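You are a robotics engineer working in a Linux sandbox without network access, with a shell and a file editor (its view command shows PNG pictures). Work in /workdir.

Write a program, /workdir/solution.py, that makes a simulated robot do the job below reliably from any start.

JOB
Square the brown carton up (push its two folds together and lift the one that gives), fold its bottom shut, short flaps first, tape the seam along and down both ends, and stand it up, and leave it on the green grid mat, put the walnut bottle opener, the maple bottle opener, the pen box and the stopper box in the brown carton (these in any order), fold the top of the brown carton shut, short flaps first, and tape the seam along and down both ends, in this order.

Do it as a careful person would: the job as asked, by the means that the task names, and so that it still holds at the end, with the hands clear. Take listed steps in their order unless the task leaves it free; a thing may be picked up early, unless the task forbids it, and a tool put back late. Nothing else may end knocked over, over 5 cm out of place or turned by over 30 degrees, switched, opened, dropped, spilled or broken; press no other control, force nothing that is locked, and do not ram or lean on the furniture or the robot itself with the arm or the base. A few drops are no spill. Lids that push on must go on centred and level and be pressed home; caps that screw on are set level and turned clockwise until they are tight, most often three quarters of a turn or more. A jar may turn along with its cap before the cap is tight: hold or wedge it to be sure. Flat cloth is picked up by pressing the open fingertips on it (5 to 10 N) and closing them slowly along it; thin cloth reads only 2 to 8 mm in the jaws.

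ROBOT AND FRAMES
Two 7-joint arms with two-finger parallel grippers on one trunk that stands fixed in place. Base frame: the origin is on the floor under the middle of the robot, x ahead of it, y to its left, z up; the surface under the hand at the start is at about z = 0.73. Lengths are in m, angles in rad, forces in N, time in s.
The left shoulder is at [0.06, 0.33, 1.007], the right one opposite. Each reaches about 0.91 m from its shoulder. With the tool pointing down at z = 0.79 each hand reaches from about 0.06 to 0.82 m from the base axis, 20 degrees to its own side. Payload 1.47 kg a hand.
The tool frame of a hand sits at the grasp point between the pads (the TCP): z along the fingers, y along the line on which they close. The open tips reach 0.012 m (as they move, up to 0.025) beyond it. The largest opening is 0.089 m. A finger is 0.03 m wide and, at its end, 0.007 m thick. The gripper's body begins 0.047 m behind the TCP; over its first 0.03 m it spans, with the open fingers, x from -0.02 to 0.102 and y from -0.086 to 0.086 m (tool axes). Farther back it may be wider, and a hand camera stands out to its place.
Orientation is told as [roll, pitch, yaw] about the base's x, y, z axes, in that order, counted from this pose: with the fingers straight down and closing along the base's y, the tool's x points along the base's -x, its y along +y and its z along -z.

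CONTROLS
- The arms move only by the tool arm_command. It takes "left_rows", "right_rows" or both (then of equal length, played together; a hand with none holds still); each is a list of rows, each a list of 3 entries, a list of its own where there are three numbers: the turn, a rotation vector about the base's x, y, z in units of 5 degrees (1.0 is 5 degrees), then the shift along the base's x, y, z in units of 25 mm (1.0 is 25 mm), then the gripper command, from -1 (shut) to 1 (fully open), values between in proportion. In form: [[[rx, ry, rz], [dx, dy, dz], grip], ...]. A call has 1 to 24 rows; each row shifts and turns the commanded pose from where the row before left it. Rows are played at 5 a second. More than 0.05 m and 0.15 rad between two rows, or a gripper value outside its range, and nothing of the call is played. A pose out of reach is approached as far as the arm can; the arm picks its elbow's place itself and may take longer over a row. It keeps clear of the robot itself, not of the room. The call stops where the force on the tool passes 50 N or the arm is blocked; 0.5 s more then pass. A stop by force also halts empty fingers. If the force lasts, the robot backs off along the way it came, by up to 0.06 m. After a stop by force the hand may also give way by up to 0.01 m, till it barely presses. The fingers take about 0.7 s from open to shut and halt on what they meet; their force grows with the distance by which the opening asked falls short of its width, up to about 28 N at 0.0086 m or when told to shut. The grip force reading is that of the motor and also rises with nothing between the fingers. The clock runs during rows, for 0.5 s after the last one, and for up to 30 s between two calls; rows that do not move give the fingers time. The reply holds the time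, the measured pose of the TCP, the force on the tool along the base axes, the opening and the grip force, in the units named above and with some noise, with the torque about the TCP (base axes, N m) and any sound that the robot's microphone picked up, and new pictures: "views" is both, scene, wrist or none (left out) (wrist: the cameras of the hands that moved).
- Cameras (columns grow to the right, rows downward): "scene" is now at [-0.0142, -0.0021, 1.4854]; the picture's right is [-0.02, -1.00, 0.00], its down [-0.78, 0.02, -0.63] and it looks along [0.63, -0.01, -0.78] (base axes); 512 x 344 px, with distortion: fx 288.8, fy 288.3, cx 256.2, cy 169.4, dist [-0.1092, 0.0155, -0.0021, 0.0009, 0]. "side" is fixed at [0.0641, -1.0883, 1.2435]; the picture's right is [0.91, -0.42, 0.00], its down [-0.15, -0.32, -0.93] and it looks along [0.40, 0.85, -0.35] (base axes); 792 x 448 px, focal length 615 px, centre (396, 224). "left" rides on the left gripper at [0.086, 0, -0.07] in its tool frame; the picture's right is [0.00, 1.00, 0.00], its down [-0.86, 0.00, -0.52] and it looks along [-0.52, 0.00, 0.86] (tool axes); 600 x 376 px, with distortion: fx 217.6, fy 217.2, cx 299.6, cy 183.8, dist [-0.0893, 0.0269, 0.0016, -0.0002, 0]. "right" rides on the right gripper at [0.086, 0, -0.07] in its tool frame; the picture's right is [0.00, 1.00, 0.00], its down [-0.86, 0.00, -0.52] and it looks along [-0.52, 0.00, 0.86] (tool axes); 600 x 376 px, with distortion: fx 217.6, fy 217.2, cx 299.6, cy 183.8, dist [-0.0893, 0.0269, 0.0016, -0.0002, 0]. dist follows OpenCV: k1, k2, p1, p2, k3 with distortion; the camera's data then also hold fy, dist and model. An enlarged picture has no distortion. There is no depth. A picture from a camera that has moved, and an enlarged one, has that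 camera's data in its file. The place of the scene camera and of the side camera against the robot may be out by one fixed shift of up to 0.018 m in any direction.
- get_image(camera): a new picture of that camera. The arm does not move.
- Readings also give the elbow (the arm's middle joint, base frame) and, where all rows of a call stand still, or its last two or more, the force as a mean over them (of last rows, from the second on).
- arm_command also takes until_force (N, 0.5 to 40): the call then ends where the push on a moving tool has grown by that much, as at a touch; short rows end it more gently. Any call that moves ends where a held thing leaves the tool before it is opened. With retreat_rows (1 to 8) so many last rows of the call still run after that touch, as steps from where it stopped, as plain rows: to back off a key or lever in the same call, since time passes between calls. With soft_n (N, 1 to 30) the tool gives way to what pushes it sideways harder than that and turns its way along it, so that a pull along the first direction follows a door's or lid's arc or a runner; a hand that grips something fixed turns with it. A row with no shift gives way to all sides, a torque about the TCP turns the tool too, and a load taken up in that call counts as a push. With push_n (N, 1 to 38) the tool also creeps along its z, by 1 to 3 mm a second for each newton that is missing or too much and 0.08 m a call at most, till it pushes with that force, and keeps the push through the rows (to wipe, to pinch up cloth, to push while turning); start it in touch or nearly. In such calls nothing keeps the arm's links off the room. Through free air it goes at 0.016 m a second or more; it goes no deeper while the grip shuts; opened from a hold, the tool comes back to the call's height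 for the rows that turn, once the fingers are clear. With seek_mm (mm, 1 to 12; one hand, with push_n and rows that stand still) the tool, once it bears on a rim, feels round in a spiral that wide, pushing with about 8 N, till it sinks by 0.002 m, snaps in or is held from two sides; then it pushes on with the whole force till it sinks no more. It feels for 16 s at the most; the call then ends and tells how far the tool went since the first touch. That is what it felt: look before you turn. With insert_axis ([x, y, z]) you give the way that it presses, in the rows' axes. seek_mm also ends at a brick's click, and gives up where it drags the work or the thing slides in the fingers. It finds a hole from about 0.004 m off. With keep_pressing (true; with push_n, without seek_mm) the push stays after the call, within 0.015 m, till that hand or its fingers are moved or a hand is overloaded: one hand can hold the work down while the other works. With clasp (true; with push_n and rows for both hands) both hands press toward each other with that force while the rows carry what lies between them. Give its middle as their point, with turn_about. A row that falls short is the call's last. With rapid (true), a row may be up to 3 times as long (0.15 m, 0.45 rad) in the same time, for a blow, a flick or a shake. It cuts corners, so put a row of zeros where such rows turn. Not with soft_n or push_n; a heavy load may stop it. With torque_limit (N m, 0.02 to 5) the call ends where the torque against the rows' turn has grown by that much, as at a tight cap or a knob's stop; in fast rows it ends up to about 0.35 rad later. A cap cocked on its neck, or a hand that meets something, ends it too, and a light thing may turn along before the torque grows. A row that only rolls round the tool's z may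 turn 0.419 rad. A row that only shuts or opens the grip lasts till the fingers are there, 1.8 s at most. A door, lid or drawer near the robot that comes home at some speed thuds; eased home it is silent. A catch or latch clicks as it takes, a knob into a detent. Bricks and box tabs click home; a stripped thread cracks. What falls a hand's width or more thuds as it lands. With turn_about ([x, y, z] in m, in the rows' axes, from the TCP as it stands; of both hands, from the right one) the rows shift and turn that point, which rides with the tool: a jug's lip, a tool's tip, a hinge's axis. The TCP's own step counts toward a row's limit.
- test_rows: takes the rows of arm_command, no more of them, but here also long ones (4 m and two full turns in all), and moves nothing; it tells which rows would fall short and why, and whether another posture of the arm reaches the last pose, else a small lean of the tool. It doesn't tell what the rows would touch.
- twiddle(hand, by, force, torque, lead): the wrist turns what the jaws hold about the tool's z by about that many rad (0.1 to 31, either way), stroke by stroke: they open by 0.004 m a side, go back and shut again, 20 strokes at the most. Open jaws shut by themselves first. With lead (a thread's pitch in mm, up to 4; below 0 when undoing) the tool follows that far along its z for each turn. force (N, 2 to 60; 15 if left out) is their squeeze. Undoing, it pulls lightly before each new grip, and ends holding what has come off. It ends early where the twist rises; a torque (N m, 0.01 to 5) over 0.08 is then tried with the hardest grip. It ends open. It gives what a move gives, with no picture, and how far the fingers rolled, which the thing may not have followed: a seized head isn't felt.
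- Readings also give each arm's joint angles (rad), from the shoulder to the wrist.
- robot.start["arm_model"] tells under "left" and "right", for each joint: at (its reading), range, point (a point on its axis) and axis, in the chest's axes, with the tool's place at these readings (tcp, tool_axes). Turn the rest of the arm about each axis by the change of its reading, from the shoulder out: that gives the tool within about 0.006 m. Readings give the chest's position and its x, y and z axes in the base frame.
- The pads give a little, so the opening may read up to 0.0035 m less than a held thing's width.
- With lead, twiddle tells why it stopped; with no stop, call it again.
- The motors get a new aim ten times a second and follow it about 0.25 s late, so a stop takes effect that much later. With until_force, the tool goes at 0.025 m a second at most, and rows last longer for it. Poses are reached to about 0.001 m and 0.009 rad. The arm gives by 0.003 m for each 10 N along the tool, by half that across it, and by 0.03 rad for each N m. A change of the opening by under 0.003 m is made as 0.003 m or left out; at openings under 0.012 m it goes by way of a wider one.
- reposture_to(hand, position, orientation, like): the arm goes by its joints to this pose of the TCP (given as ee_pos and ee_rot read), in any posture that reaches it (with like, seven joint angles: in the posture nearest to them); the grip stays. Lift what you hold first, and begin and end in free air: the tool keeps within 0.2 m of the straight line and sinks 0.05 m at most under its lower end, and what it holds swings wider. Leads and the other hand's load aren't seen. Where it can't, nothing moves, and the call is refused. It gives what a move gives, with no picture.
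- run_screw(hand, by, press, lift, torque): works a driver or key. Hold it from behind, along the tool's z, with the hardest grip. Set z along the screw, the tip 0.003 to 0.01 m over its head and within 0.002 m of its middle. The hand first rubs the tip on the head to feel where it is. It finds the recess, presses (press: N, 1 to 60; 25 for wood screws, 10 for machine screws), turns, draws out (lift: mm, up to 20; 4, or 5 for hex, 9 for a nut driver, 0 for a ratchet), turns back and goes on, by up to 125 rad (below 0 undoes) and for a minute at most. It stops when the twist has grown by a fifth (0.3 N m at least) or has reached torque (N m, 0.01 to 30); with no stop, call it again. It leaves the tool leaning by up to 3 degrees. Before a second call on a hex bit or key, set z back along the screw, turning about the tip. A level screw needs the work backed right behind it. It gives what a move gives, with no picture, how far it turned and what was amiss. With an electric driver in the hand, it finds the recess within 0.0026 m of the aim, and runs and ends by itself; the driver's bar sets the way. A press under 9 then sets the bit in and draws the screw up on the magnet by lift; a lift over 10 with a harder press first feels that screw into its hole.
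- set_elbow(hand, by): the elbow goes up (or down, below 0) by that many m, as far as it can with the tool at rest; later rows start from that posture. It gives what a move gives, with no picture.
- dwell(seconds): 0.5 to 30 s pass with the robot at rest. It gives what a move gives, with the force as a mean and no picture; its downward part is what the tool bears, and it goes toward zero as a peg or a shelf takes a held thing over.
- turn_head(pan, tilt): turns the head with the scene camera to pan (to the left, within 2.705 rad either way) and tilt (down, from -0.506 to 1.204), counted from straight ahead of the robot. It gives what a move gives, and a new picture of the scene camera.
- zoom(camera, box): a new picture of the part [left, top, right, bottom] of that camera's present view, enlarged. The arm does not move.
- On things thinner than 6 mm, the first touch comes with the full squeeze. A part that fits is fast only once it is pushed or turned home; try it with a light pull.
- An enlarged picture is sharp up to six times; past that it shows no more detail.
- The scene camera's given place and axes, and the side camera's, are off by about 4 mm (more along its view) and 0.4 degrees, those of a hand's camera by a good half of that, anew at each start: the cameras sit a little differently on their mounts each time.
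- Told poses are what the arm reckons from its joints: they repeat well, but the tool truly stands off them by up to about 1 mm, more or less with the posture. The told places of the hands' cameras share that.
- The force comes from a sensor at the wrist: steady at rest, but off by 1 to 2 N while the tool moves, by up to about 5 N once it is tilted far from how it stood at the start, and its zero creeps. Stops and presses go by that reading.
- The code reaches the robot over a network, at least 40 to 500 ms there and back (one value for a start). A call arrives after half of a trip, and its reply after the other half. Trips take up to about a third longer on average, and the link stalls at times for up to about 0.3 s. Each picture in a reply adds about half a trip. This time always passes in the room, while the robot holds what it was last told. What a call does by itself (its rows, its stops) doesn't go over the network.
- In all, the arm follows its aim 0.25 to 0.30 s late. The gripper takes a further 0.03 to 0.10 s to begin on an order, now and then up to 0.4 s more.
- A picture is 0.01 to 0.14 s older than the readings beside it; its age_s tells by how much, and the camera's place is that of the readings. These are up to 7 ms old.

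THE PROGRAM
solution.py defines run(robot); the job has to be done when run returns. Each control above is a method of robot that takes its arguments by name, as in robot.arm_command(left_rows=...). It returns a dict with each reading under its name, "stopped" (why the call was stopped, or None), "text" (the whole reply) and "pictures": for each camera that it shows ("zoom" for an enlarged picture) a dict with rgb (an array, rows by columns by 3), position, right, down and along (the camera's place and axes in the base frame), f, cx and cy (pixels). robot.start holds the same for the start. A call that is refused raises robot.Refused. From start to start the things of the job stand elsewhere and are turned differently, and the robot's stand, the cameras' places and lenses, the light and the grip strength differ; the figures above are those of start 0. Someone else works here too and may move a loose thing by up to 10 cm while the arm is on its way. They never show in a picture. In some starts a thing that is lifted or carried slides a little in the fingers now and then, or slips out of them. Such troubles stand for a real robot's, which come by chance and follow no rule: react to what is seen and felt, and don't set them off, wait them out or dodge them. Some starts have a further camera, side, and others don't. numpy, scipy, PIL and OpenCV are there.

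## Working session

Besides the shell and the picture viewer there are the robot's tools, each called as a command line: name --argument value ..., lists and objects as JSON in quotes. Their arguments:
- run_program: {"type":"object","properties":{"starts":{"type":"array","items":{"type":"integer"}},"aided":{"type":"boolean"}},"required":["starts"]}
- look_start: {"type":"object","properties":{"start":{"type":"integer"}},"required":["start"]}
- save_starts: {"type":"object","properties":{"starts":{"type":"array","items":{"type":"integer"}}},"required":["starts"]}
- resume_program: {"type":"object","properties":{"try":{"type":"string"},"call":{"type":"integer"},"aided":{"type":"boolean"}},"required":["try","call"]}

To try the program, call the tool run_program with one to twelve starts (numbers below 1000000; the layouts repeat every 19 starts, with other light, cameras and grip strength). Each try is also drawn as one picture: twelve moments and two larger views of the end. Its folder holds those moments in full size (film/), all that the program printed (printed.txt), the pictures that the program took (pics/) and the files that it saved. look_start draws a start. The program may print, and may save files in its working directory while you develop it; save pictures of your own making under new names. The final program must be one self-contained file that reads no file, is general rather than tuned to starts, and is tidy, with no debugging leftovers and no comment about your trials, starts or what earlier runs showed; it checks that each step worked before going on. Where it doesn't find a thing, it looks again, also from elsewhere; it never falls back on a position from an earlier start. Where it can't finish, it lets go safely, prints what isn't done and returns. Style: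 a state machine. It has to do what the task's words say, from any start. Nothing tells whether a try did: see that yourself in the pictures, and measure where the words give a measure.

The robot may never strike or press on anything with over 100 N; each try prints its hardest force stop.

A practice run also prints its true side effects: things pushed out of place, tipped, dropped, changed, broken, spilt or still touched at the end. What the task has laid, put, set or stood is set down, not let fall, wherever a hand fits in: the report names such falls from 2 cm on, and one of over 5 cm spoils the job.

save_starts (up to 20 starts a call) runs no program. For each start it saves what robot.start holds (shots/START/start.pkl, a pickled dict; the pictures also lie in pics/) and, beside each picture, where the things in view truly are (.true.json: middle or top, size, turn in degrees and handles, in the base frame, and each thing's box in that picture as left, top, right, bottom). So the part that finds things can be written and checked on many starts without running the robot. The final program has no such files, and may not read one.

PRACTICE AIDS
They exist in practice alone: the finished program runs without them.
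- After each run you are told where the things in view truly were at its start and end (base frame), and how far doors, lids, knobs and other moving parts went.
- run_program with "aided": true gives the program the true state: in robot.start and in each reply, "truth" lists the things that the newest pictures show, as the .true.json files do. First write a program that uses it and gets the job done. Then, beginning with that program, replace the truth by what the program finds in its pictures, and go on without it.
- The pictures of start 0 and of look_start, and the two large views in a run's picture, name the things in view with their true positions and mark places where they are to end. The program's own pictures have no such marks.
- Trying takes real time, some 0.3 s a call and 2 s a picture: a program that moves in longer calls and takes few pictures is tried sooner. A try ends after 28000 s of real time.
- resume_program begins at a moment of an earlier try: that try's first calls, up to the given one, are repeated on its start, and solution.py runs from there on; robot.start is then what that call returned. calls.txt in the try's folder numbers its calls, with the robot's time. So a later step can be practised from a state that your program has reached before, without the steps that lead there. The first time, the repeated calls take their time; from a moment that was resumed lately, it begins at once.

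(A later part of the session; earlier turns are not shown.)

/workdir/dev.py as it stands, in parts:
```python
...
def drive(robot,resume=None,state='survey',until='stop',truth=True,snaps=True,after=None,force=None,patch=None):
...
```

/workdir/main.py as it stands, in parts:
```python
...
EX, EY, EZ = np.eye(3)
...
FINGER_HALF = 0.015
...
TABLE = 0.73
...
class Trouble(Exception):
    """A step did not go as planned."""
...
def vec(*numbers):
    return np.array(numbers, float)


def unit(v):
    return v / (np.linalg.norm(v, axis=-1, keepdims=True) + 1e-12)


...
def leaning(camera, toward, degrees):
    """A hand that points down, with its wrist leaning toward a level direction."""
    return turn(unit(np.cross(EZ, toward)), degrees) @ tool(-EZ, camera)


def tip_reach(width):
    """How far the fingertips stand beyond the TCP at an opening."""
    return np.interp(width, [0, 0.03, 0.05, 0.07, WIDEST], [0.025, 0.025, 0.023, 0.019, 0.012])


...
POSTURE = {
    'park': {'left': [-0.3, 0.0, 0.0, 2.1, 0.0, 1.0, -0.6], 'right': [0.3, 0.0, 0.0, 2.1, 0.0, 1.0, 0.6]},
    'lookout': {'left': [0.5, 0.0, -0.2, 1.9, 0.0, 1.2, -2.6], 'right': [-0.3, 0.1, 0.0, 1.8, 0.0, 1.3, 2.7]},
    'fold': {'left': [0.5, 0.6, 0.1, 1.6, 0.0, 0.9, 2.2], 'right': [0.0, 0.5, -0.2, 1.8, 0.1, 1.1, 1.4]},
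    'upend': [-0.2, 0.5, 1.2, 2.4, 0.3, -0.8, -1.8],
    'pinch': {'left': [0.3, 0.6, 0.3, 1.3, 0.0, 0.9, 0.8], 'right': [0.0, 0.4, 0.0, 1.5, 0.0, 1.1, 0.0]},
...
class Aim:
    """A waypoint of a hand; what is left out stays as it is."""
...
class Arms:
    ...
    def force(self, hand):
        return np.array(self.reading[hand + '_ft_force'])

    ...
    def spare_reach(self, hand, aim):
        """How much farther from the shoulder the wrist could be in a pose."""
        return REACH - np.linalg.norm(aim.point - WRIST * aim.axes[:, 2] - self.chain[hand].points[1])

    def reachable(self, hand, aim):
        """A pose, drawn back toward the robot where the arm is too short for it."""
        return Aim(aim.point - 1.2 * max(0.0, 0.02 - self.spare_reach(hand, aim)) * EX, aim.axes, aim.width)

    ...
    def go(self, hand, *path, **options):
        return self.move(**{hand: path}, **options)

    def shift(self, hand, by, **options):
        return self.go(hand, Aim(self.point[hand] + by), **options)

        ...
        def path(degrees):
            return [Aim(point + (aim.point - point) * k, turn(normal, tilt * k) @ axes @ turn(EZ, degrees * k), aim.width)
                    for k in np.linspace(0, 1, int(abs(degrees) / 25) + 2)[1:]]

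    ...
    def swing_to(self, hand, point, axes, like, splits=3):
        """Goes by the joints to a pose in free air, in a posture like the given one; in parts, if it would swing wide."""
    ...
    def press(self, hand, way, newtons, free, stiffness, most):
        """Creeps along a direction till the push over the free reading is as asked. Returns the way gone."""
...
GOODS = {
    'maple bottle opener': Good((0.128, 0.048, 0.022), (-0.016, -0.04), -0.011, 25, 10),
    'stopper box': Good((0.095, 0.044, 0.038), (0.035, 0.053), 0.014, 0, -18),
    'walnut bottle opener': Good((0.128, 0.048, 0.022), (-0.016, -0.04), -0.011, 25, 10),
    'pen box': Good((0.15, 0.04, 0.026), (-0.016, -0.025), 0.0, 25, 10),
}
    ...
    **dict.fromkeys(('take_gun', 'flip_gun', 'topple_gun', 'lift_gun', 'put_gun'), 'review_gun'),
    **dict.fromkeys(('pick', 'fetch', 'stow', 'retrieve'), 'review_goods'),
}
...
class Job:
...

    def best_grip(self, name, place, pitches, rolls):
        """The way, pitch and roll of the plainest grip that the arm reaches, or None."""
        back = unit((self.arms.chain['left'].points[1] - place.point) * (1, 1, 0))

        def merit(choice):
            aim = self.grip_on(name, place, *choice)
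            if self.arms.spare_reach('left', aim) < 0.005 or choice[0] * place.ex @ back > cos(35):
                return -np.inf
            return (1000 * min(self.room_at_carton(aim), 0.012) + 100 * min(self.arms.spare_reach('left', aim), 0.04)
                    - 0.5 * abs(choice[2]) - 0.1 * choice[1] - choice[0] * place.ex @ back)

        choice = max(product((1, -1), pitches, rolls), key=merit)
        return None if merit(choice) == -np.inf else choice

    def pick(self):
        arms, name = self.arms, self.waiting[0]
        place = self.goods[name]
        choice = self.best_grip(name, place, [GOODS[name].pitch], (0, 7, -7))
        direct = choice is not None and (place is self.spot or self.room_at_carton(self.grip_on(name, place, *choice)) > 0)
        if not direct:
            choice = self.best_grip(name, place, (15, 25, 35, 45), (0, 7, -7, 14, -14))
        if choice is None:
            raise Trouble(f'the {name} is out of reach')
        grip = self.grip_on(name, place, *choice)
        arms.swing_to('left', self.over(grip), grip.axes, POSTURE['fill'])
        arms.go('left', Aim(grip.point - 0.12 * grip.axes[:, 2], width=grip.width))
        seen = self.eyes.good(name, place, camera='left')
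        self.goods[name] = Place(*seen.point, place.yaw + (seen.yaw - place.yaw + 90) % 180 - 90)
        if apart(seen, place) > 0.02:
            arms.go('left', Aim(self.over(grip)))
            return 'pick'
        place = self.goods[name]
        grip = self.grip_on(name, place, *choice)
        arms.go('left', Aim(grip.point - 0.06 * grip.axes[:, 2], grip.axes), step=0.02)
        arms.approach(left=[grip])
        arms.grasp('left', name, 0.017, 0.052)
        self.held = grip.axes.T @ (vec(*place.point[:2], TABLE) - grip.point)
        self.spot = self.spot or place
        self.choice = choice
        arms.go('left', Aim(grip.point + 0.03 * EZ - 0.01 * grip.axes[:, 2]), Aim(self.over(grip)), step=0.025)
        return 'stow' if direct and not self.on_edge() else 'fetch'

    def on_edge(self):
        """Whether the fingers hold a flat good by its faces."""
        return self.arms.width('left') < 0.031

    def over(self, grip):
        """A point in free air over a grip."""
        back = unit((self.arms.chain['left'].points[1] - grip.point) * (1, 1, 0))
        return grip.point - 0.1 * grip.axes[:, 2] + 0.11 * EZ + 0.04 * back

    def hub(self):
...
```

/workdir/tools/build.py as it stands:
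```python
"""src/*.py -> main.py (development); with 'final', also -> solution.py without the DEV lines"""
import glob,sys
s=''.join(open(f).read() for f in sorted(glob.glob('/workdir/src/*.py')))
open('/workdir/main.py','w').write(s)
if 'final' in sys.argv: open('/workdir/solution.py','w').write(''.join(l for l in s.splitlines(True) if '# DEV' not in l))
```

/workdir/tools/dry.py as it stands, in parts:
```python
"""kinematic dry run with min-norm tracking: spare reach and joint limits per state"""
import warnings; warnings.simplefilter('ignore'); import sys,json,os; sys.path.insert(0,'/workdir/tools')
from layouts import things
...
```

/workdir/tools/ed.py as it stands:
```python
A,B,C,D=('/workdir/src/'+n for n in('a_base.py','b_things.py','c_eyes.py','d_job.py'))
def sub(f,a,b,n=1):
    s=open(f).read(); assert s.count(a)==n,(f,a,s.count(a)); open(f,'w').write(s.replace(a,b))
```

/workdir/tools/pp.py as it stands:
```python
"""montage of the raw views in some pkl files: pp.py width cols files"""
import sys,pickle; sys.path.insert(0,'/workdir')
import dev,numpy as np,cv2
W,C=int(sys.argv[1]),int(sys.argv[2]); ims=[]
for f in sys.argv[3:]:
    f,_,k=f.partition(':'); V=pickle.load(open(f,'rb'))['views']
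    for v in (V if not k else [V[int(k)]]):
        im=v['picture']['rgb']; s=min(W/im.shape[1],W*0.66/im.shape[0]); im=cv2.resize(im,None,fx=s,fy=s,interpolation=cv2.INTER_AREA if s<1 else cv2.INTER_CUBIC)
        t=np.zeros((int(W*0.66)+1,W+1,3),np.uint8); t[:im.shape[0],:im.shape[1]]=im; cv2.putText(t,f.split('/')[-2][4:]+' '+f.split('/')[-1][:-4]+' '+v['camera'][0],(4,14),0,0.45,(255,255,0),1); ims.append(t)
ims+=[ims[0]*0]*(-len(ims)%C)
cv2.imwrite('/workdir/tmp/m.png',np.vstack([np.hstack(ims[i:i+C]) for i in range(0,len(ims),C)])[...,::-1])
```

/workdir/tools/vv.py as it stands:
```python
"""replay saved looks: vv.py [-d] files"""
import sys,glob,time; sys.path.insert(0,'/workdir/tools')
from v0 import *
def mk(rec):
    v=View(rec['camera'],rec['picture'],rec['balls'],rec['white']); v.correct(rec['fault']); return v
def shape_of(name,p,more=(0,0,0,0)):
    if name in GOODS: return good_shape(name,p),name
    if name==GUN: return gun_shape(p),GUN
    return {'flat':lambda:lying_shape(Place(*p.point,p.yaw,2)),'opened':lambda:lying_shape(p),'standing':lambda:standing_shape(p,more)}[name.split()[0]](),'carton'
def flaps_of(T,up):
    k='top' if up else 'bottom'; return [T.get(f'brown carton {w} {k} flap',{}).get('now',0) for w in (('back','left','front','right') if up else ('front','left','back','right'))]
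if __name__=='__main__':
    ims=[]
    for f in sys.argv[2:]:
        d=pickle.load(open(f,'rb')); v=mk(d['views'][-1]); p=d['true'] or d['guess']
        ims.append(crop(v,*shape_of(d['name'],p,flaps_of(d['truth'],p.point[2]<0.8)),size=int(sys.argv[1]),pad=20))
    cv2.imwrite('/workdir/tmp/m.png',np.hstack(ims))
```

View /workdir/runs/079_start153/film.png

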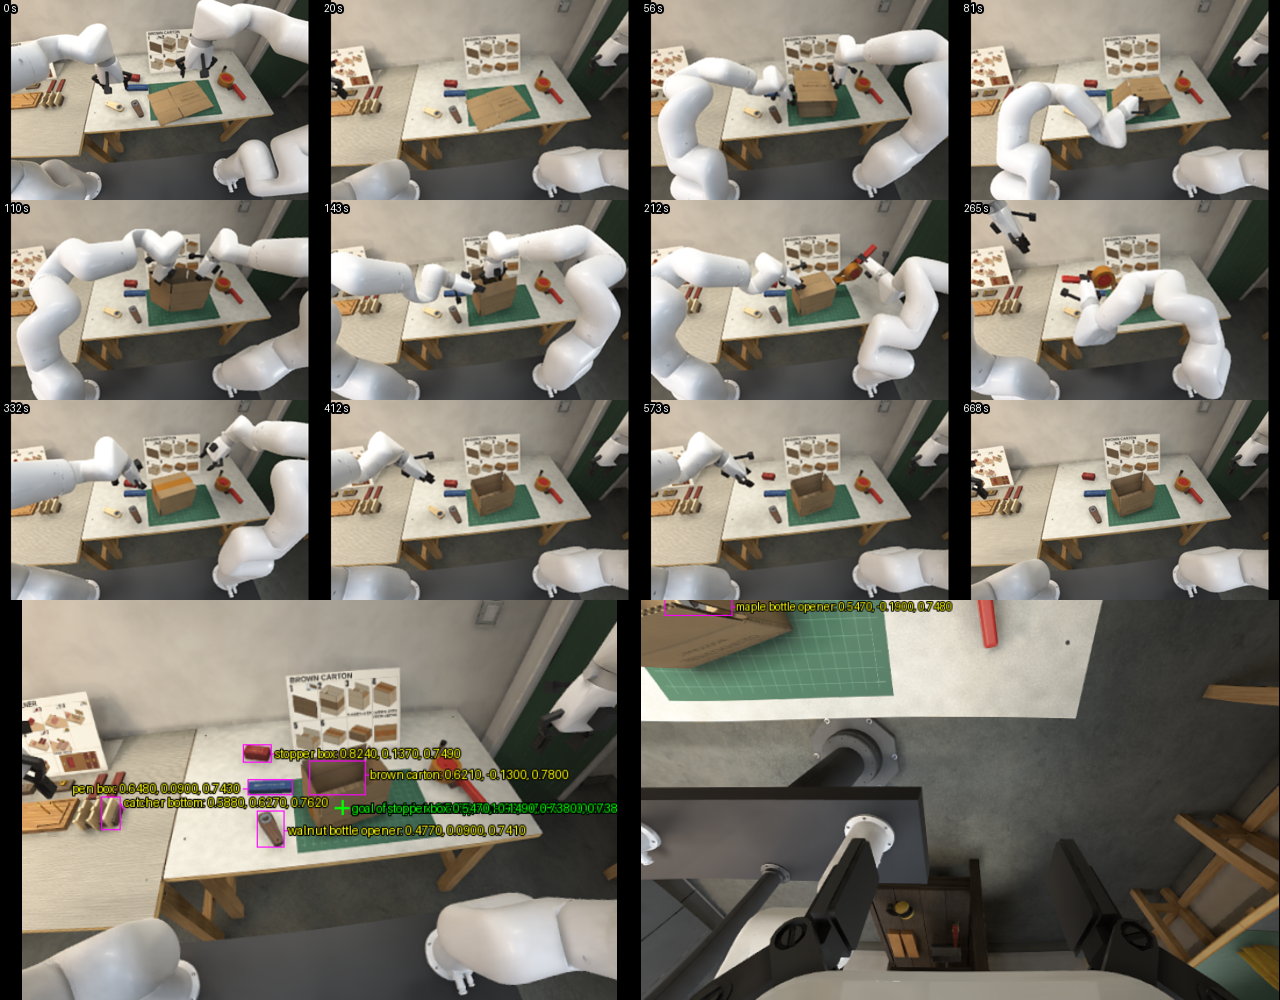

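```bash
cd /workdir && tools/py - <<'E'
import sys; sys.path.insert(0,'/workdir/tools')
from ed import *
sub(D,"""('pick', 'fetch', 'stow', 'retrieve')""","""('pick', 'draw_in', 'fetch', 'stow', 'retrieve')""")
sub(D,"""        if choice is None:
            raise Trouble(f'the {name} is out of reach')
""","""        if choice is None:
            return 'draw_in'
""")
sub(D,'''    def best_grip(self, name, place, pitches, rolls):
        """The way, pitch and roll of the plainest grip that the arm reaches, or None."""
        back = unit((self.arms.chain['left'].points[1] - place.point) * (1, 1, 0))
''','''    def best_grip(self, name, place, pitches, rolls):
        """The way, pitch and roll of the plainest grip that the arm reaches, or None."""
        back = self.arms.homeward('left', place.point)
''')
sub(D,'''        back = unit((self.arms.chain['left'].points[1] - grip.point) * (1, 1, 0))
        return grip.point - 0.1 * grip.axes[:, 2] + 0.11 * EZ + 0.04 * back
''','''        return grip.point - 0.1 * grip.axes[:, 2] + 0.11 * EZ + 0.04 * self.arms.homeward('left', grip.point)
''')
sub(A,'''    def reachable(self, hand, aim):
''','''    def homeward(self, hand, point):
        """The level direction from a point to the shoulder."""
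        return unit((self.chain[hand].points[1] - point) * (1, 1, 0))

    def reachable(self, hand, aim):
''')
sub(D,'''    def on_edge(self):
''','''    def draw_in(self):
        """Presses the fingertips on a good that lies too far off to be gripped, and drags it nearer."""
        arms, name = self.arms, self.waiting[0]
        place = self.goods[name]
        back = arms.homeward('left', place.point)
        axes = leaning(-back, back, 55)
        tips = vec(*place.point[:2], TABLE + GOODS[name].size[2] + 0.005)
        touch = Aim(tips - axes @ vec(-FINGER_HALF, 0, tip_reach(0)), axes, 0.015)
        if arms.spare_reach('left', touch) < 0:
            raise Trouble(f'the {name} is out of reach')
        arms.swing_to('left', self.over(touch), axes, POSTURE['fill'])
        arms.go('left', Aim(touch.point + 0.03 * EZ, width=touch.width), touch, step=0.02, rest=3)
        arms.press('left', -EZ, 6, arms.force('left'), 1500, 0.018)
        arms.shift('left', 0.06 * back, step=0.005)
        arms.go('left', Aim(arms.point['left'] + 0.03 * EZ), Aim(self.over(touch)))
        return 'seek_good'

    def on_edge(self):
''')
E
python3 tools/build.py && cat > solution.py <<'E'
import sys; sys.path.insert(0,'/workdir')
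from dev import *
def run(robot): drive(robot,resume='/workdir/runs/079_start153/m229_pick.pkl',until='short_flaps',snaps=False)
E
ls runs/079_start153 | grep m229
```

```text
m229_pick.pkl
```

resume_program --try "079_start153" --call 229 --aided true

```text
start 153: the program ran to its end; ended at 677 s after 93 calls; force stops 0; side effects: none; picture: runs/080_start153/film.png
truly, at the start (base frame, m): brown carton middle [0.494, -0.11, 0.732], turned -74.0 degrees; green grid mat top [0.538, -0.21, 0.73], turned -90.0 degrees; walnut bottle opener middle [0.477, 0.09, 0.741], turned -67.0 degrees; brown carton inside top [0.453, -0.121, 0.808], turned -74.0 degrees; maple bottle opener middle [0.51, 0.238, 0.741], turned 153.0 degrees; pen box middle [0.648, 0.09, 0.743], turned 175.0 degrees; stopper box middle [0.744, 0.119, 0.749], turned -105.0 degrees; brown carton back bottom flap middle [0.452, -0.278, 0.741], turned to 0.0 degrees (shut 90.0, open 0.0); brown carton front bottom flap middle [0.411, -0.134, 0.732], turned to 0.0 degrees (shut 90.0, open 0.0); brown carton left bottom flap middle [0.405, -0.099, 0.738], turned to 0.0 degrees (shut 90.0, open 0.0); brown carton back wall middle [0.535, -0.254, 0.741], turned to 178.0 degrees (shut 90.0, open 0.0); brown carton left wall middle [0.484, -0.076, 0.738], turned to 2.0 degrees (shut 90.0, open 0.0); brown carton right bottom flap middle [0.465, -0.31, 0.734], turned to -0.0 degrees (shut 90.0, open 0.0); brown carton left top flap middle [0.564, -0.054, 0.738], turned to 0.0 degrees (shut 90.0, open 0.0); brown carton right wall middle [0.544, -0.288, 0.734], turned to 2.0 degrees (shut 90.0, open 0.0); brown carton back top flap middle [0.618, -0.231, 0.741], turned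 to 0.0 degrees (shut 90.0, open 0.0)
truly, at the end (base frame, m): brown carton middle [0.617, -0.13, 0.78], turned -76.0 degrees; green grid mat top [0.538, -0.21, 0.73], turned -90.0 degrees; walnut bottle opener middle [0.542, -0.189, 0.77], turned -159.0 degrees; brown carton inside top [0.543, -0.149, 0.738], turned -76.0 degrees; maple bottle opener middle [0.538, -0.192, 0.748], turned 20.0 degrees; pen box middle [0.536, -0.174, 0.793], turned -159.0 degrees; stopper box middle [0.558, -0.093, 0.756], turned -70.0 degrees; catcher bottom middle [0.588, 0.627, 0.762], turned -90.0 degrees
truly, parts that move: brown carton back bottom flap turns from 90 (shut) to 0 (open) degrees: 0 at the start, -13.9 to 90.3 on the way, 90 at the end; brown carton front bottom flap turns from 90 (shut) to 0 (open) degrees: 0 at the start, 0 to 90.3 on the way, 90 at the end; brown carton left bottom flap turns from 90 (shut) to 0 (open) degrees: 0 at the start, -0.2 to 90.6 on the way, 89.7 at the end; brown carton back wall turns from 90 (shut) to 0 (open) degrees: 178 at the start, 45 to 178 on the way, 90.2 at the end; brown carton left wall turns from 90 (shut) to 0 (open) degrees: 2 at the start, 2 to 135 on the way, 89.8 at the end; brown carton right bottom flap turns from 90 (shut) to 0 (open) degrees: -0 at the start, -0.8 to 90.5 on the way, 89.7 at the end; brown carton left top flap turns from 90 (shut) to 0 (open) degrees: 0 at the start, -1.4 to 0 on the way, -1.1 at the end; brown carton right wall turns from 90 (shut) to 0 (open) degrees: 2 at the start, 2 to 135 on the way, 89.8 at the end
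229:pick 229:draw_in 236:seek_good 243:pick !! pick: the stopper box slipped out of the left hand
251:review_goods 251:review_carton 256:seek_good 263:pick 270:stow 283:pick 290:stow 302:pick 309:stow real 227
```

```bash
cd /workdir && D=runs/080_start153 W=330 tools/lg | tools/st | sed -n 1,62p
```

```text
== pick
== draw_in
230 draw_in:1663 t498 L[0.696 0.17 0.966] F[0.1 -0.5 -1.0] w89 c[0.621, -0.13, 0.78] y-75.0 t90
231 draw_in:1664 t502 L[0.812 0.142 0.8] F[0.4 -1.0 -0.9] w15 
232 draw_in:1665 t504 L[0.812 0.142 0.796] F[0.2 -0.6 -0.9] w15 
233 draw_in:1665 t505 L[0.812 0.142 0.794] F[-0.5 -0.3 1.9] w14 
234 draw_in:1665 t506 L[0.812 0.142 0.794] F[-1.7 0.1 4.0] w14 
235 draw_in:1666 t509 L[0.755 0.156 0.794] F[2.4 -0.7 3.5] w14 [sto at [768, 150, 749] y-108 t0]
236 draw_in:1667 t511 L[0.693 0.172 0.968] F[0.5 -0.7 -1.0] w15 
== seek_good
237 to_hub:1713 t513 L[0.517 0.182 1.02] F[0.7 -0.7 -0.2] w15 
 see standing carton scene 1 q97 n244 [90, -2, -1, -1, 1] err [-0. 0.7] 0.2 sh90
239 look_in:1717 t517 L[0.54 -0.118 0.985] F[0.4 -0.8 -0.2] w89 
 patch 0
241 go_on:1754 t520 L[0.517 0.181 1.02] F[0.7 -0.9 -0.3] w89 
242 seek_good:1748 t522 L[0.36 0.52 1.12] F[0.2 -0.3 0.3] w89 
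 see stopper box scene 1 q97 n68 [] err [-0.4 1.5] -1.0 sh90
== pick
244 pick:1635 t524 L[0.709 0.153 0.978] F[0.4 -1.0 0.1] w89 
245 pick:1636 t526 L[0.746 0.147 0.89] F[0.1 -0.6 0.0] w66 
 see stopper box left 1 q100 n72 [] err [-2. 0.1] -0.0 sh90
247 pick:1644 t528 L[0.751 0.143 0.83] F[0.4 -0.5 -0.1] w66 
248 pick:1645 t531 L[0.758 0.14 0.769] F[0.4 -0.6 0.1] w66 
249 pick:1646 t533 L[0.758 0.14 0.77] F[0.2 -0.7 0.3] w45 
250 pick:1650 t536 L[0.708 0.154 0.98] F[0.1 -0.6 0.3] w0 [sto in [-9, 15, 231]] stopped in row 10 (left hand): the held thing left the tool
!! pick: the stopper box slipped out of the left hand
== review_goods
== review_carton
252 back_off:939 t538 L[0.708 0.154 0.98] F[0.2 -0.5 0.1] w20 R[0.36 -0.56 1.12] F[0.3 0.4 -0.3] w89 [sto at [725, 158, 749] y-110 t0]
253 back_off:943 t539 L[0.704 0.155 1.039] F[0.4 -0.3 -0.1] w20 
254 back_off:944 t541 L[0.359 0.521 1.12] F[0.1 0.1 0.3] w20 
255 back_off:944 t542 R[0.36 -0.56 1.12] F[-0.2 0.3 -0.1] w89 
 see standing carton scene 1 q97/74/49/54 n246 [90, -2, -1, -1, 1] err [-0. 0.7] 0.2 sh90
== seek_good
257 to_hub:1713 t546 L[0.517 0.181 1.021] F[0.5 -0.9 0.2] w20 
 see standing carton scene 1 q97 n243 [90, -2, -1, -1, 1] err [-0.1 0.7] 0.2 sh90
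259 look_in:1717 t548 L[0.54 -0.119 0.986] F[0.5 -0.8 0.1] w89 
 patch 0
261 go_on:1754 t550 L[0.517 0.182 1.02] F[0.3 -1.0 -0.2] w89 
262 seek_good:1748 t552 L[0.36 0.52 1.12] F[0.2 -0.3 0.3] w89 
 see stopper box scene 1 q90 n58 [] err [-0.3 1.7] -2.1 sh90
== pick
264 pick:1635 t555 L[0.681 0.159 0.982] F[0.1 -0.5 0.2] w89 
265 pick:1636 t557 L[0.72 0.145 0.892] F[0.4 -0.3 0.0] w66 
 see stopper box left 1 q100 n72 [] err [-1.6 1. ] -0.3 sh90
267 pick:1644 t560 L[0.719 0.145 0.832] F[-0.1 -0.4 0.2] w66 
268 pick:1645 t563 L[0.719 0.145 0.772] F[0.1 -0.3 0.3] w66 
269 pick:1646 t565 L[0.719 0.145 0.772] F[0.1 -0.3 0.4] w43 
270 pick:1650 t567 L[0.68 0.155 0.981] F[0.2 -0.2 -1.3] w43 [sto in [-15, 0, 23]]
== stow
271 to_hub:1713 t569 L[0.517 0.182 1.02] F[0.6 -1.1 -1.3] w43 
 see standing carton scene 1 q98 n248 [90, -2, -1, -1, 1] err [-0.3 0.7] 0.2 sh90
273 reaching_in:1727 t573 L[0.541 -0.129 0.985] F[0.4 -0.9 -1.1] w43 c[0.621, -0.13, 0.78] y-75.0 t90
274 reaching_in:1729 t580 L[0.56 -0.108 0.82] F[0.1 -0.3 -1.1] w43 c[0.622, -0.129, 0.78] y-75.0 t90
275 reaching_in:1729 t581 L[0.561 -0.106 0.814] F[-0.1 -0.3 -1.1] w43 c[0.622, -0.129, 0.78] y-76.0 t90
276 set_down:1686 t582 L[0.561 -0.106 0.814] F[0.1 -0.4 -1.0] w43 c[0.622, -0.129, 0.78] y-76.0 t90
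277 set_down:1687 t585 L[0.562 -0.107 0.786] F[-0.3 -0.1 0.5] w43 c[0.622, -0.129, 0.78] y-76.0 t90 stopped in row 12 (left hand): TOUCH; the 
278 set_down:1692 t586 L[0.561 -0.106 0.787] F[-0.9 -1.1 0.4] w52 c[0.624, -0.129, 0.78] y-76.0 t90 [sto at [565, -91, 756] y-70 t0]
279 stow:1771 t587 L[0.558 -0.107 0.798] F[0.3 -0.4 0.1] w52 c[0.624, -0.129, 0.78] y-76.0 t90
280 reaching_in:1734 t591 L[0.541 -0.129 0.985] F[0.2 -1.3 0.0] w52 
281 look_in:1717 t593 L[0.539 -0.119 0.985] F[0.5 -1.0 -0.4] w88 
 patch 1324
```

```bash
cd /workdir; for d in runs/06[1-9]* runs/07[5-9]*; do [ -f $d/log.txt ] && grep -B1 -A14 "tape gun slipped" $d/log.txt | awk -v d=$d 'NR==1{print d, $0} /\[tape at/{if(!s){match($0,/\[tape at[^]]*\][^]]*\]/); print "      ->", substr($0,RSTART,RLENGTH); s=1}} /see tape gun/{if(!t){print "      ", $0; t=1}}' | tools/st | cut -c1-190; done
```

```text
runs/061_sta 130 leave_seam:1332 t327 R[0.677 -0.592 1.094] F[-3.0 3.6 2.7] w0 [tape in [-306, 148, 83]] heard: thud stopped in row 3 (right hand): the held thing left the tool
 -> [tape at [745, -509, 759] y89 t0]
 see tape gun scene 1 q0.79 [] err [ 1.2 -0.2] 0.6 sh90
runs/069_sta 138 put_gun:1415 t321 R[0.507 -0.574 0.843] F[0.0 -0.2 0.5] w0 [tape in [-89, -2, 108]] stopped in row 7 (right hand): the held thing left the tool
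 -> [tape at [590, -499, 759] y-9 t0]
 see tape gun scene 1 q0.80 [] err [ 1.2 -0.2] 0.4 sh90
runs/069_sta 86 lift_gun:1325 t202 l7N R[0.609 -0.477 0.89] F[-0.2 -2.5 0.4] w0 c[0.474, -0.172, 0.854] y-75.0 t90 [tape in [-29, 3, 177]] stopped in row 9 (right hand): the held thing left 
 -> [tape at [639, -358, 759] y-5 t0]
 see tape gun scene 1 q0.60 [] err [0.4 0.6] 0.2 sh90
runs/069_sta 284 lift_gun:1325 t681 l7N R[0.51 -0.601 0.888] F[0.2 0.1 -0.3] w0 c[0.617, -0.163, 0.78] y-79.0 t90 stopped in row 9 (right hand): the held thing left the tool
 see tape gun scene 1 q0.83 [] err [16. 77.3] 0.3 sh90
 -> [tape at [573, -512, 759] y0 t0]
runs/069_sta 90 first_end:1335 t232 l6N R[0.625 -0.508 1.03] F[-2.1 -0.8 -0.5] w0 rol -193.0 -5.7 -40 c[0.477, -0.185, 0.854] y-77.0 t90 heard: thud stopped in row 11 (right hand): the held 
 see tape gun scene 1 q0.70 [] err [ 98.8 166.6] 25.1 sh90
 -> [tape at [733, -404, 759] y93 t0]
runs/069_sta 294 lift_gun:1325 t708 l6N R[0.616 -0.548 0.951] F[0.4 -0.6 0.0] w0 c[0.665, -0.132, 0.78] y-78.0 t90 heard: thud stopped in row 24 (right hand): the held thing left the tool
 see tape gun scene 1 q0.81 [] err [60.1 50.1] 22.9 sh90
 -> [tape at [712, -485, 759] y22 t0]
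runs/075_sta 357 put_gun:1463 t852 R[0.618 -0.535 0.963] F[-0.1 -0.1 0.5] w0 [tape in [-38, -54, 220]] stopped (right hand): the held thing left the tool
 -> [tape at [653, -435, 759] y-24 t0]
 see tape gun scene 1 q0.73 [0] err [0.2 1.2] 0.5 sh90
runs/075_sta 90 first_end:1384 t213 l6N R[0.623 -0.452 1.007] F[-0.9 -2.3 4.4] w0 rol -154.7 -29.7 -40 c[0.476, -0.17, 0.854] y-76.0 t90 stopped in row 12 (right hand): the held thing left t
 see tape gun scene 1 q0.68 [1] err [-107.9 17.9] 36.6 sh90
 -> [tape at [527, -539, 757] y108 t176]
runs/075_sta 145 leave_seam:1456 t362 R[0.654 -0.532 1.07] F[-0.1 0.2 -0.3] w0 [tape in [-217, 166, 0]] stopped in row 24 (right hand): the held thing left the tool
 -> [tape at [647, -578, 776] y90 t90]
 see tape gun right 3 none
runs/079_sta 358 leave_seam:1498 t800 R[0.622 -0.534 1.017] F[0.1 -1.1 0.6] w0 [tape in [-160, 174, 11]] stopped in row 24 (right hand): the held thing left the tool
 -> [tape at [630, -579, 779] y101 t90]
 see tape gun right 3 q30/21/45/17/21/8/40/14/44/57/84/73 n74 [2] err [-0.4 0.5] 1.9 sh90
runs/079_sta 340 leave_seam:1498 t859 R[0.583 -0.405 1.042] F[0.7 0.5 0.5] w0 r7? c[0.593, -0.077, 0.78] y-78.0 t90 [wal at [517, -135, 770] y18 t3] [pen at [510, -119, 793] y-160 t3] [tape 
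 -> [tape at [669, -575, 759] y77 t0]
 see tape gun scene 1 q80/50/56/33 n84 [0] err [-1.2 0. ] 0.3 sh90
```

```bash
cd /workdir && ls runs/079_start158/v3*tape* && cat tmp/ov.py && D=runs/079_start158 W=330 tools/lg | tools/st | sed -n '/^358 /,/^405 /p'
```

```text
runs/079_start158/v306_tape.pkl
runs/079_start158/v368_tape.pkl
runs/079_start158/v375_tape.pkl
runs/079_start158/v385_tape.pkl
runs/079_start158/v389_tape.pkl
import sys; sys.path.insert(0,'/workdir/tools')
from vv import *
ims=[]
for a in sys.argv[1:]:
    f,_,i=a.partition(':'); d=pickle.load(open(f,'rb')); v=mk(d['views'][int(i or 0)]); T=d['truth']['red tape gun']; rest={0:'plate',176:'hub',90:'rim'}[T['tilt']]
    model=lambda n:M.gun_shape(M.Place(*n[:2],0,n[2],rest=rest)); n,ag,ins=v.fit(model,M.GUN,M.vec(*T['centre'][:2],T['yaw']),M.vec(.02,.02,8)); sh=model(n); print(a,ag,ins,round(ag/ins,2))
    w,n=v.rim(sh,0.005); P=w@np.vstack(sh); u=v.pixels(P)
    e=v.edges(sh,M.GUN,0.004); ok=np.abs(v.misses(sh,e))<0.002; U=v.pixels(e[0][ok]@np.vstack(sh))
    lo=np.maximum(u.min(0)-25,0).astype(int); hi=(u.max(0)+25).astype(int)
    for im in v.picture['rgb'],np.repeat((v.likeness(M.GUN)*127+128).astype(np.uint8)[...,None],3,2):
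        im=im[lo[1]:hi[1],lo[0]:hi[0]]; s=min(420/im.shape[0],250/im.shape[1]); im=cv2.resize(im,None,fx=s,fy=s,interpolation=cv2.INTER_CUBIC)
        for p in u: cv2.circle(im,tuple(((p-lo)*s).astype(int)),1,(0,0,255),-1)
        for p in U: cv2.circle(im,tuple(((p-lo)*s).astype(int)),1,(0,255,0),-1)
        t=np.zeros((422,252,3),np.uint8); t[:im.shape[0],:im.shape[1]]=im; ims.append(t)
cv2.imwrite('tmp/m.png',np.hstack(ims)[...,::-1])
358 leave_seam:1498 t800 R[0.622 -0.534 1.017] F[0.1 -1.1 0.6] w0 [tape in [-160, 174, 11]] stopped in row 24 (right hand): the held thing left the tool
!! leave_seam: the tape gun slipped out of the right hand
== leave_seam
360 leave_seam:1498 t803 R[0.624 -0.609 0.955] F[0.0 -1.5 0.3] w0 [tape at [630, -579, 779] y101 t90]
== review_gun
361 back_off:935 t805 R[0.624 -0.609 0.955] F[0.0 -0.9 0.2] w20 
362 back_off:939 t807 R[0.592 -0.591 1.04] F[-0.1 -1.0 0.2] w20 
363 back_off:940 t810 R[0.36 -0.56 1.12] F[0.0 -0.5 0.6] w20 
366 seek:116 t820 R[0.48 -0.52 1.059] F[-0.2 -0.4 0.7] w20 
368 seek:116 t825 R[0.36 -0.56 1.12] F[-0.4 -0.4 0.6] w20 
 see tape gun right 3 q30/21/45/17/21/8/40/14/44/57/84/73 n74 [2] err [-0.4 0.5] 1.9 sh90
== take_gun
369 take_gun:1354 t834 R[0.571 -0.544 1.051] F[-0.2 -0.5 0.4] w20 
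370 take_gun:1355 t837 R[0.622 -0.544 0.995] F[-0.3 -0.4 0.6] w20 
371 find_gun_below:1347 t838 R[0.613 -0.504 0.982] F[-0.4 -0.6 0.7] w89 
373 seek:116 t842 R[0.573 -0.504 1.022] F[-0.3 -0.5 0.9] w89 
 see tape gun scene 3 q25/27/29/52/21/15/46/40/39/30/72/25 n49 [2] err [ 0.6 -1.2] 0.5 sh90
376 take_gun:1362 t849 R[0.623 -0.545 0.896] F[-0.5 -0.5 1.0] w82 
377 take_gun:1363 t852 R[0.624 -0.544 0.835] F[-0.4 -0.3 0.7] w82 
378 take_gun:1365 t854 R[0.624 -0.544 0.835] F[-0.6 1.1 0.7] w54 
== topple_gun
379 topple_gun:1405 t859 R[0.439 -0.498 0.839] F[-0.3 -0.4 -3.0] w54 [tape in [35, 2, 56]]
380 topple_gun:1405 t862 R[0.502 -0.486 0.825] F[0.2 -0.1 -3.4] w54 
== review_gun
381 back_off:934 t864 R[0.503 -0.485 0.82] F[0.1 -0.2 -2.8] w54 [tape at [471, -528, 782] y87 t46] stopped in row 3 (right hand): TOUCH; the 
382 back_off:935 t865 R[0.503 -0.485 0.82] F[0.8 0.1 0.1] w74 [tape at [476, -528, 779] y86 t41]
383 back_off:939 t868 R[0.529 -0.479 1.04] F[-0.2 -0.1 0.4] w74 [tape at [521, -519, 759] y89 t0]
384 back_off:940 t871 R[0.36 -0.56 1.12] F[-0.5 -0.5 0.7] w74 
 see tape gun scene 1 q72/40/47/29 n61 [0] err [ 1.1 -0.9] 0.9 sh90
== take_gun
386 take_gun:1354 t876 R[0.49 -0.58 1.051] F[-0.4 -0.5 1.2] w74 
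387 take_gun:1355 t878 R[0.539 -0.581 0.922] F[-0.1 -0.2 0.6] w74 
388 find_gun_below:1347 t880 R[0.539 -0.54 0.908] F[-0.6 -0.6 0.8] w89 
 see tape gun right 1 q82/45/28/31 n86 [0] err [0.3 1.8] 0.9 sh90
390 take_gun:1362 t883 R[0.538 -0.577 0.822] F[-0.5 -0.3 1.1] w50 
391 take_gun:1363 t886 R[0.539 -0.578 0.762] F[-0.8 -0.5 0.9] w50 
392 take_gun:1365 t888 R[0.538 -0.577 0.762] F[-0.3 -1.1 1.7] w22 
393 take_gun:1369 t890 R[0.539 -0.577 0.782] F[-0.5 -0.3 -3.5] w22 [tape in [-57, 18, 3]]
394 take_gun:1370 t892 R[0.539 -0.578 0.922] F[-0.8 -0.3 -3.8] w22 
== put_gun
395 put_gun:1505 t894 R[0.477 -0.524 0.959] F[-0.4 -0.6 -2.9] w22 
396 put_gun:1506 t896 R[0.477 -0.524 0.808] F[-0.5 -0.4 -2.8] w22 
397 put_gun:1507 t900 R[0.479 -0.495 0.767] F[-0.2 -0.5 -3.1] w22 
398 put_gun:1508 t902 R[0.479 -0.494 0.762] F[-0.8 -0.3 2.2] w22 
399 put_gun:1509 t904 R[0.478 -0.494 0.762] F[-0.4 -0.5 0.8] w50 [tape at [536, -479, 759] y-3 t0]
400 put_gun:1510 t905 R[0.478 -0.494 0.831] F[-0.5 -0.6 0.5] w50 
401 find_gun_below:1347 t906 R[0.518 -0.497 0.909] F[-0.4 -0.4 0.5] w89 !J7=2.84 
 see tape gun right 1 q82/52/36/36 n86 [0] err [ 1.7 -0. ] 1.2 sh90
403 put_gun:1515 t910 R[0.478 -0.494 1.011] F[-0.5 -0.3 0.2] w89 !J7=2.83 
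== check_tape
 see standing carton scene 1 q90 n208 [90, 90, 90, 90, 90] err [ 0.9 -0.9] -0.1 sh90
405 check_tape:1525 t914 L[0.497 0.033 0.93] F[-0.8 -0.5 0.9] w45 
```

```bash
cd /workdir && tools/py tmp/ov.py runs/079_start158/v368_tape.pkl:0 runs/079_start158/v375_tape.pkl:0 runs/079_start158/v375_tape.pkl:1 && cp tmp/m.png tmp/m1.png && tools/py tools/pp.py 500 3 runs/079_start158/v368_tape.pkl runs/079_start158/v375_tape.pkl
```

```text
runs/079_start158/v368_tape.pkl:0 50 111 0.45
runs/079_start158/v375_tape.pkl:0 49 83 0.59
runs/079_start158/v375_tape.pkl:1 42 89 0.47
```

View /workdir/tmp/m1.png

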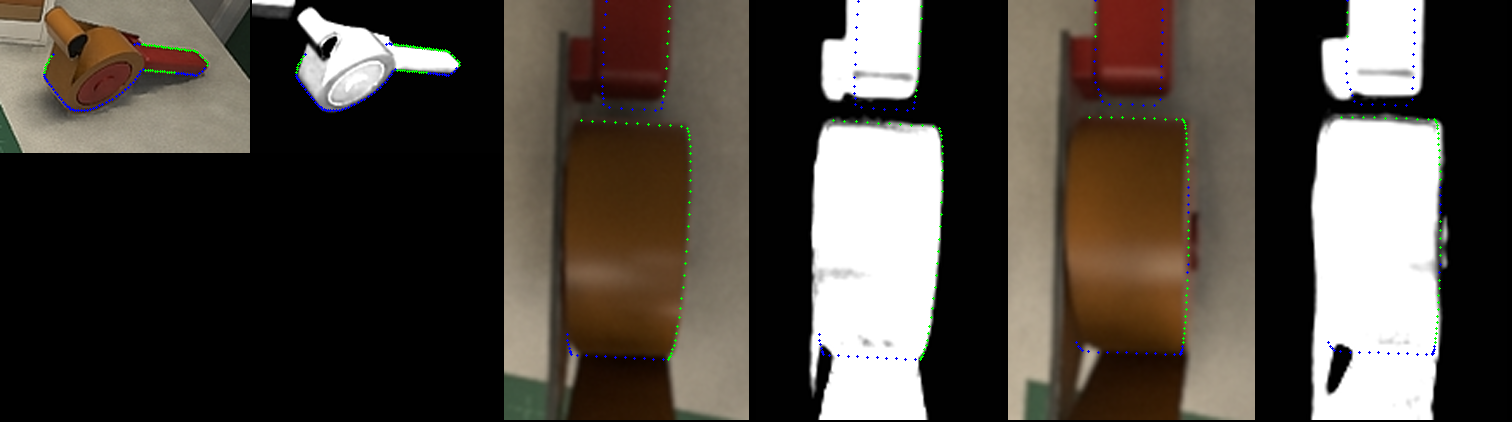

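View /workdir/tmp/m.png

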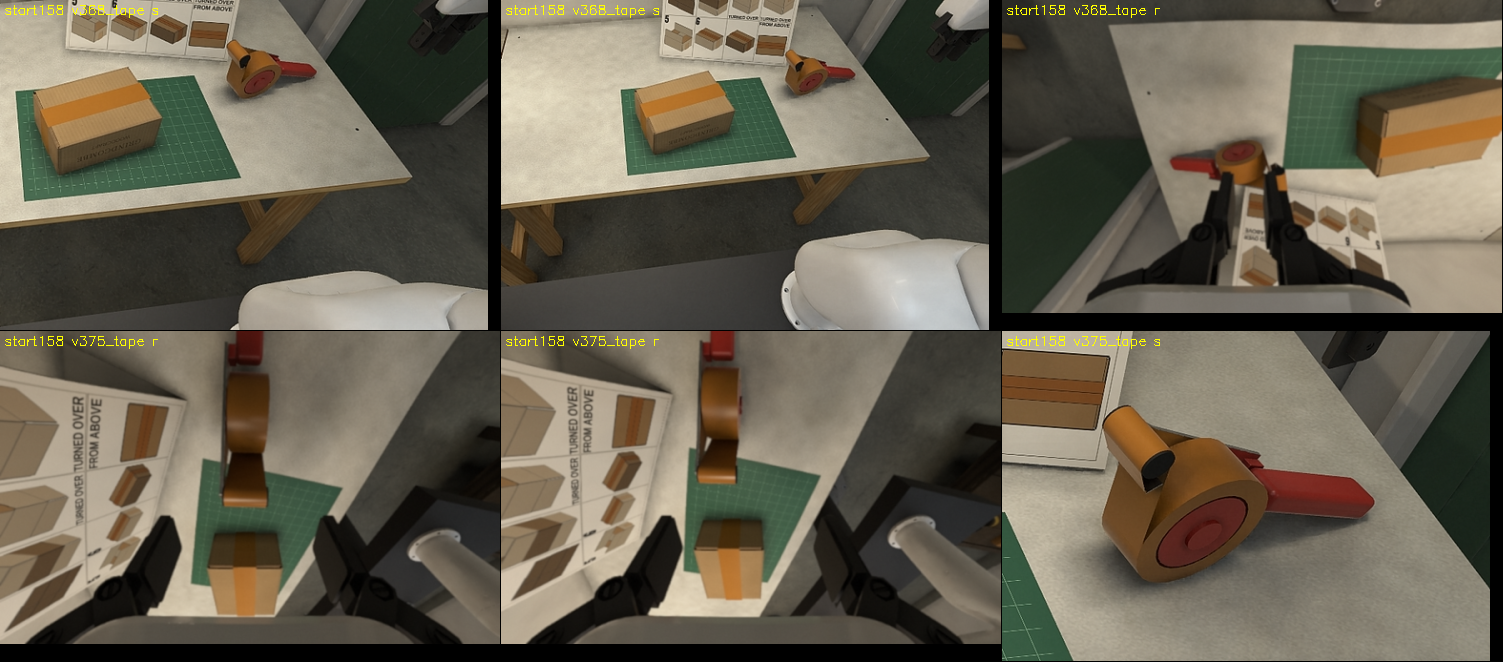

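```bash
cd /workdir && grep -n "'any'\|camera=\|camera)" src/*.py
```

```text
src/a_base.py:68:def tool(along, camera):
src/a_base.py:77:    return turn(unit(np.cross(EZ, toward)), degrees) @ tool(-EZ, camera)
src/a_base.py:209:    def balls(self, camera):
src/c_eyes.py:182:        view = View(camera, picture, self.arms.balls(camera), self.white.get(camera))
src/c_eyes.py:188:        return self.view(hand, self.robot.get_image(camera=hand)['pictures'][hand])
src/c_eyes.py:198:        return self.view('scene', self.robot.zoom(camera='scene', box=[int(side) for side in box])['pictures']['zoom'])
src/c_eyes.py:246:    def views(self, shape, margin, camera):
src/c_eyes.py:247:        """Views of a shape, one after the other: beginning with a hand's, or ending with one if 'any' hand is free."""
src/c_eyes.py:249:            yield self.glance(camera)
src/c_eyes.py:251:            yield self.glance(camera)
src/c_eyes.py:254:        if camera == 'any':
src/c_eyes.py:270:    def good(self, name, guess, span=(0.12, 0.12), camera='scene'):
src/c_eyes.py:272:        views = self.views(good_shape(name, guess), max(span) - 0.03, camera)
src/c_eyes.py:275:    def gun(self, guess, span=(0.12, 0.12), camera='scene'):
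src/c_eyes.py:279:        views = self.views(gun_shape(guess), max(span) - 0.06, camera)
src/c_eyes.py:319:    def lying_carton(self, guess, camera='scene'):
src/c_eyes.py:324:        views = self.views(lying_shape(guess), 0.08, camera)
src/c_eyes.py:337:        place, (shear, stands), _ = self.seek('carton', self.views(mat_shape(guess), 0.08, 'any'), guess, (0.2, 0.25),
src/c_eyes.py:341:    def standing_carton(self, guess, *flaps, camera='scene'):
src/c_eyes.py:346:        views = self.views(standing_shape(guess, flaps[0]), 0.03, camera)
src/d_job.py:90:        self.box, self.flaps = self.eyes.standing_carton(self.box, OPEN, SHORTS_IN, HALF_SHUT, SHUT, camera='any')
src/d_job.py:107:        self.gun = self.eyes.gun(self.gun_home, (0.25, 0.3), 'scene' if self.holding_flaps else 'any')
src/d_job.py:138:        return self.eyes.good(name, Place(*self.mat.at(0.04, 0.38, 0), 0), (0.28, 0.33), 'any')
src/d_job.py:156:        self.gun = self.gun_home = self.eyes.gun(Place(*self.mat.at(0, -0.35, 0), 0), (0.2, 0.16), 'any')
src/d_job.py:179:        flat = self.box = self.eyes.lying_carton(self.box, 'any')
src/d_job.py:479:        return self.eyes.gun(gun, camera='right')
src/d_job.py:764:        seen = self.eyes.good(name, place, camera='left')
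```

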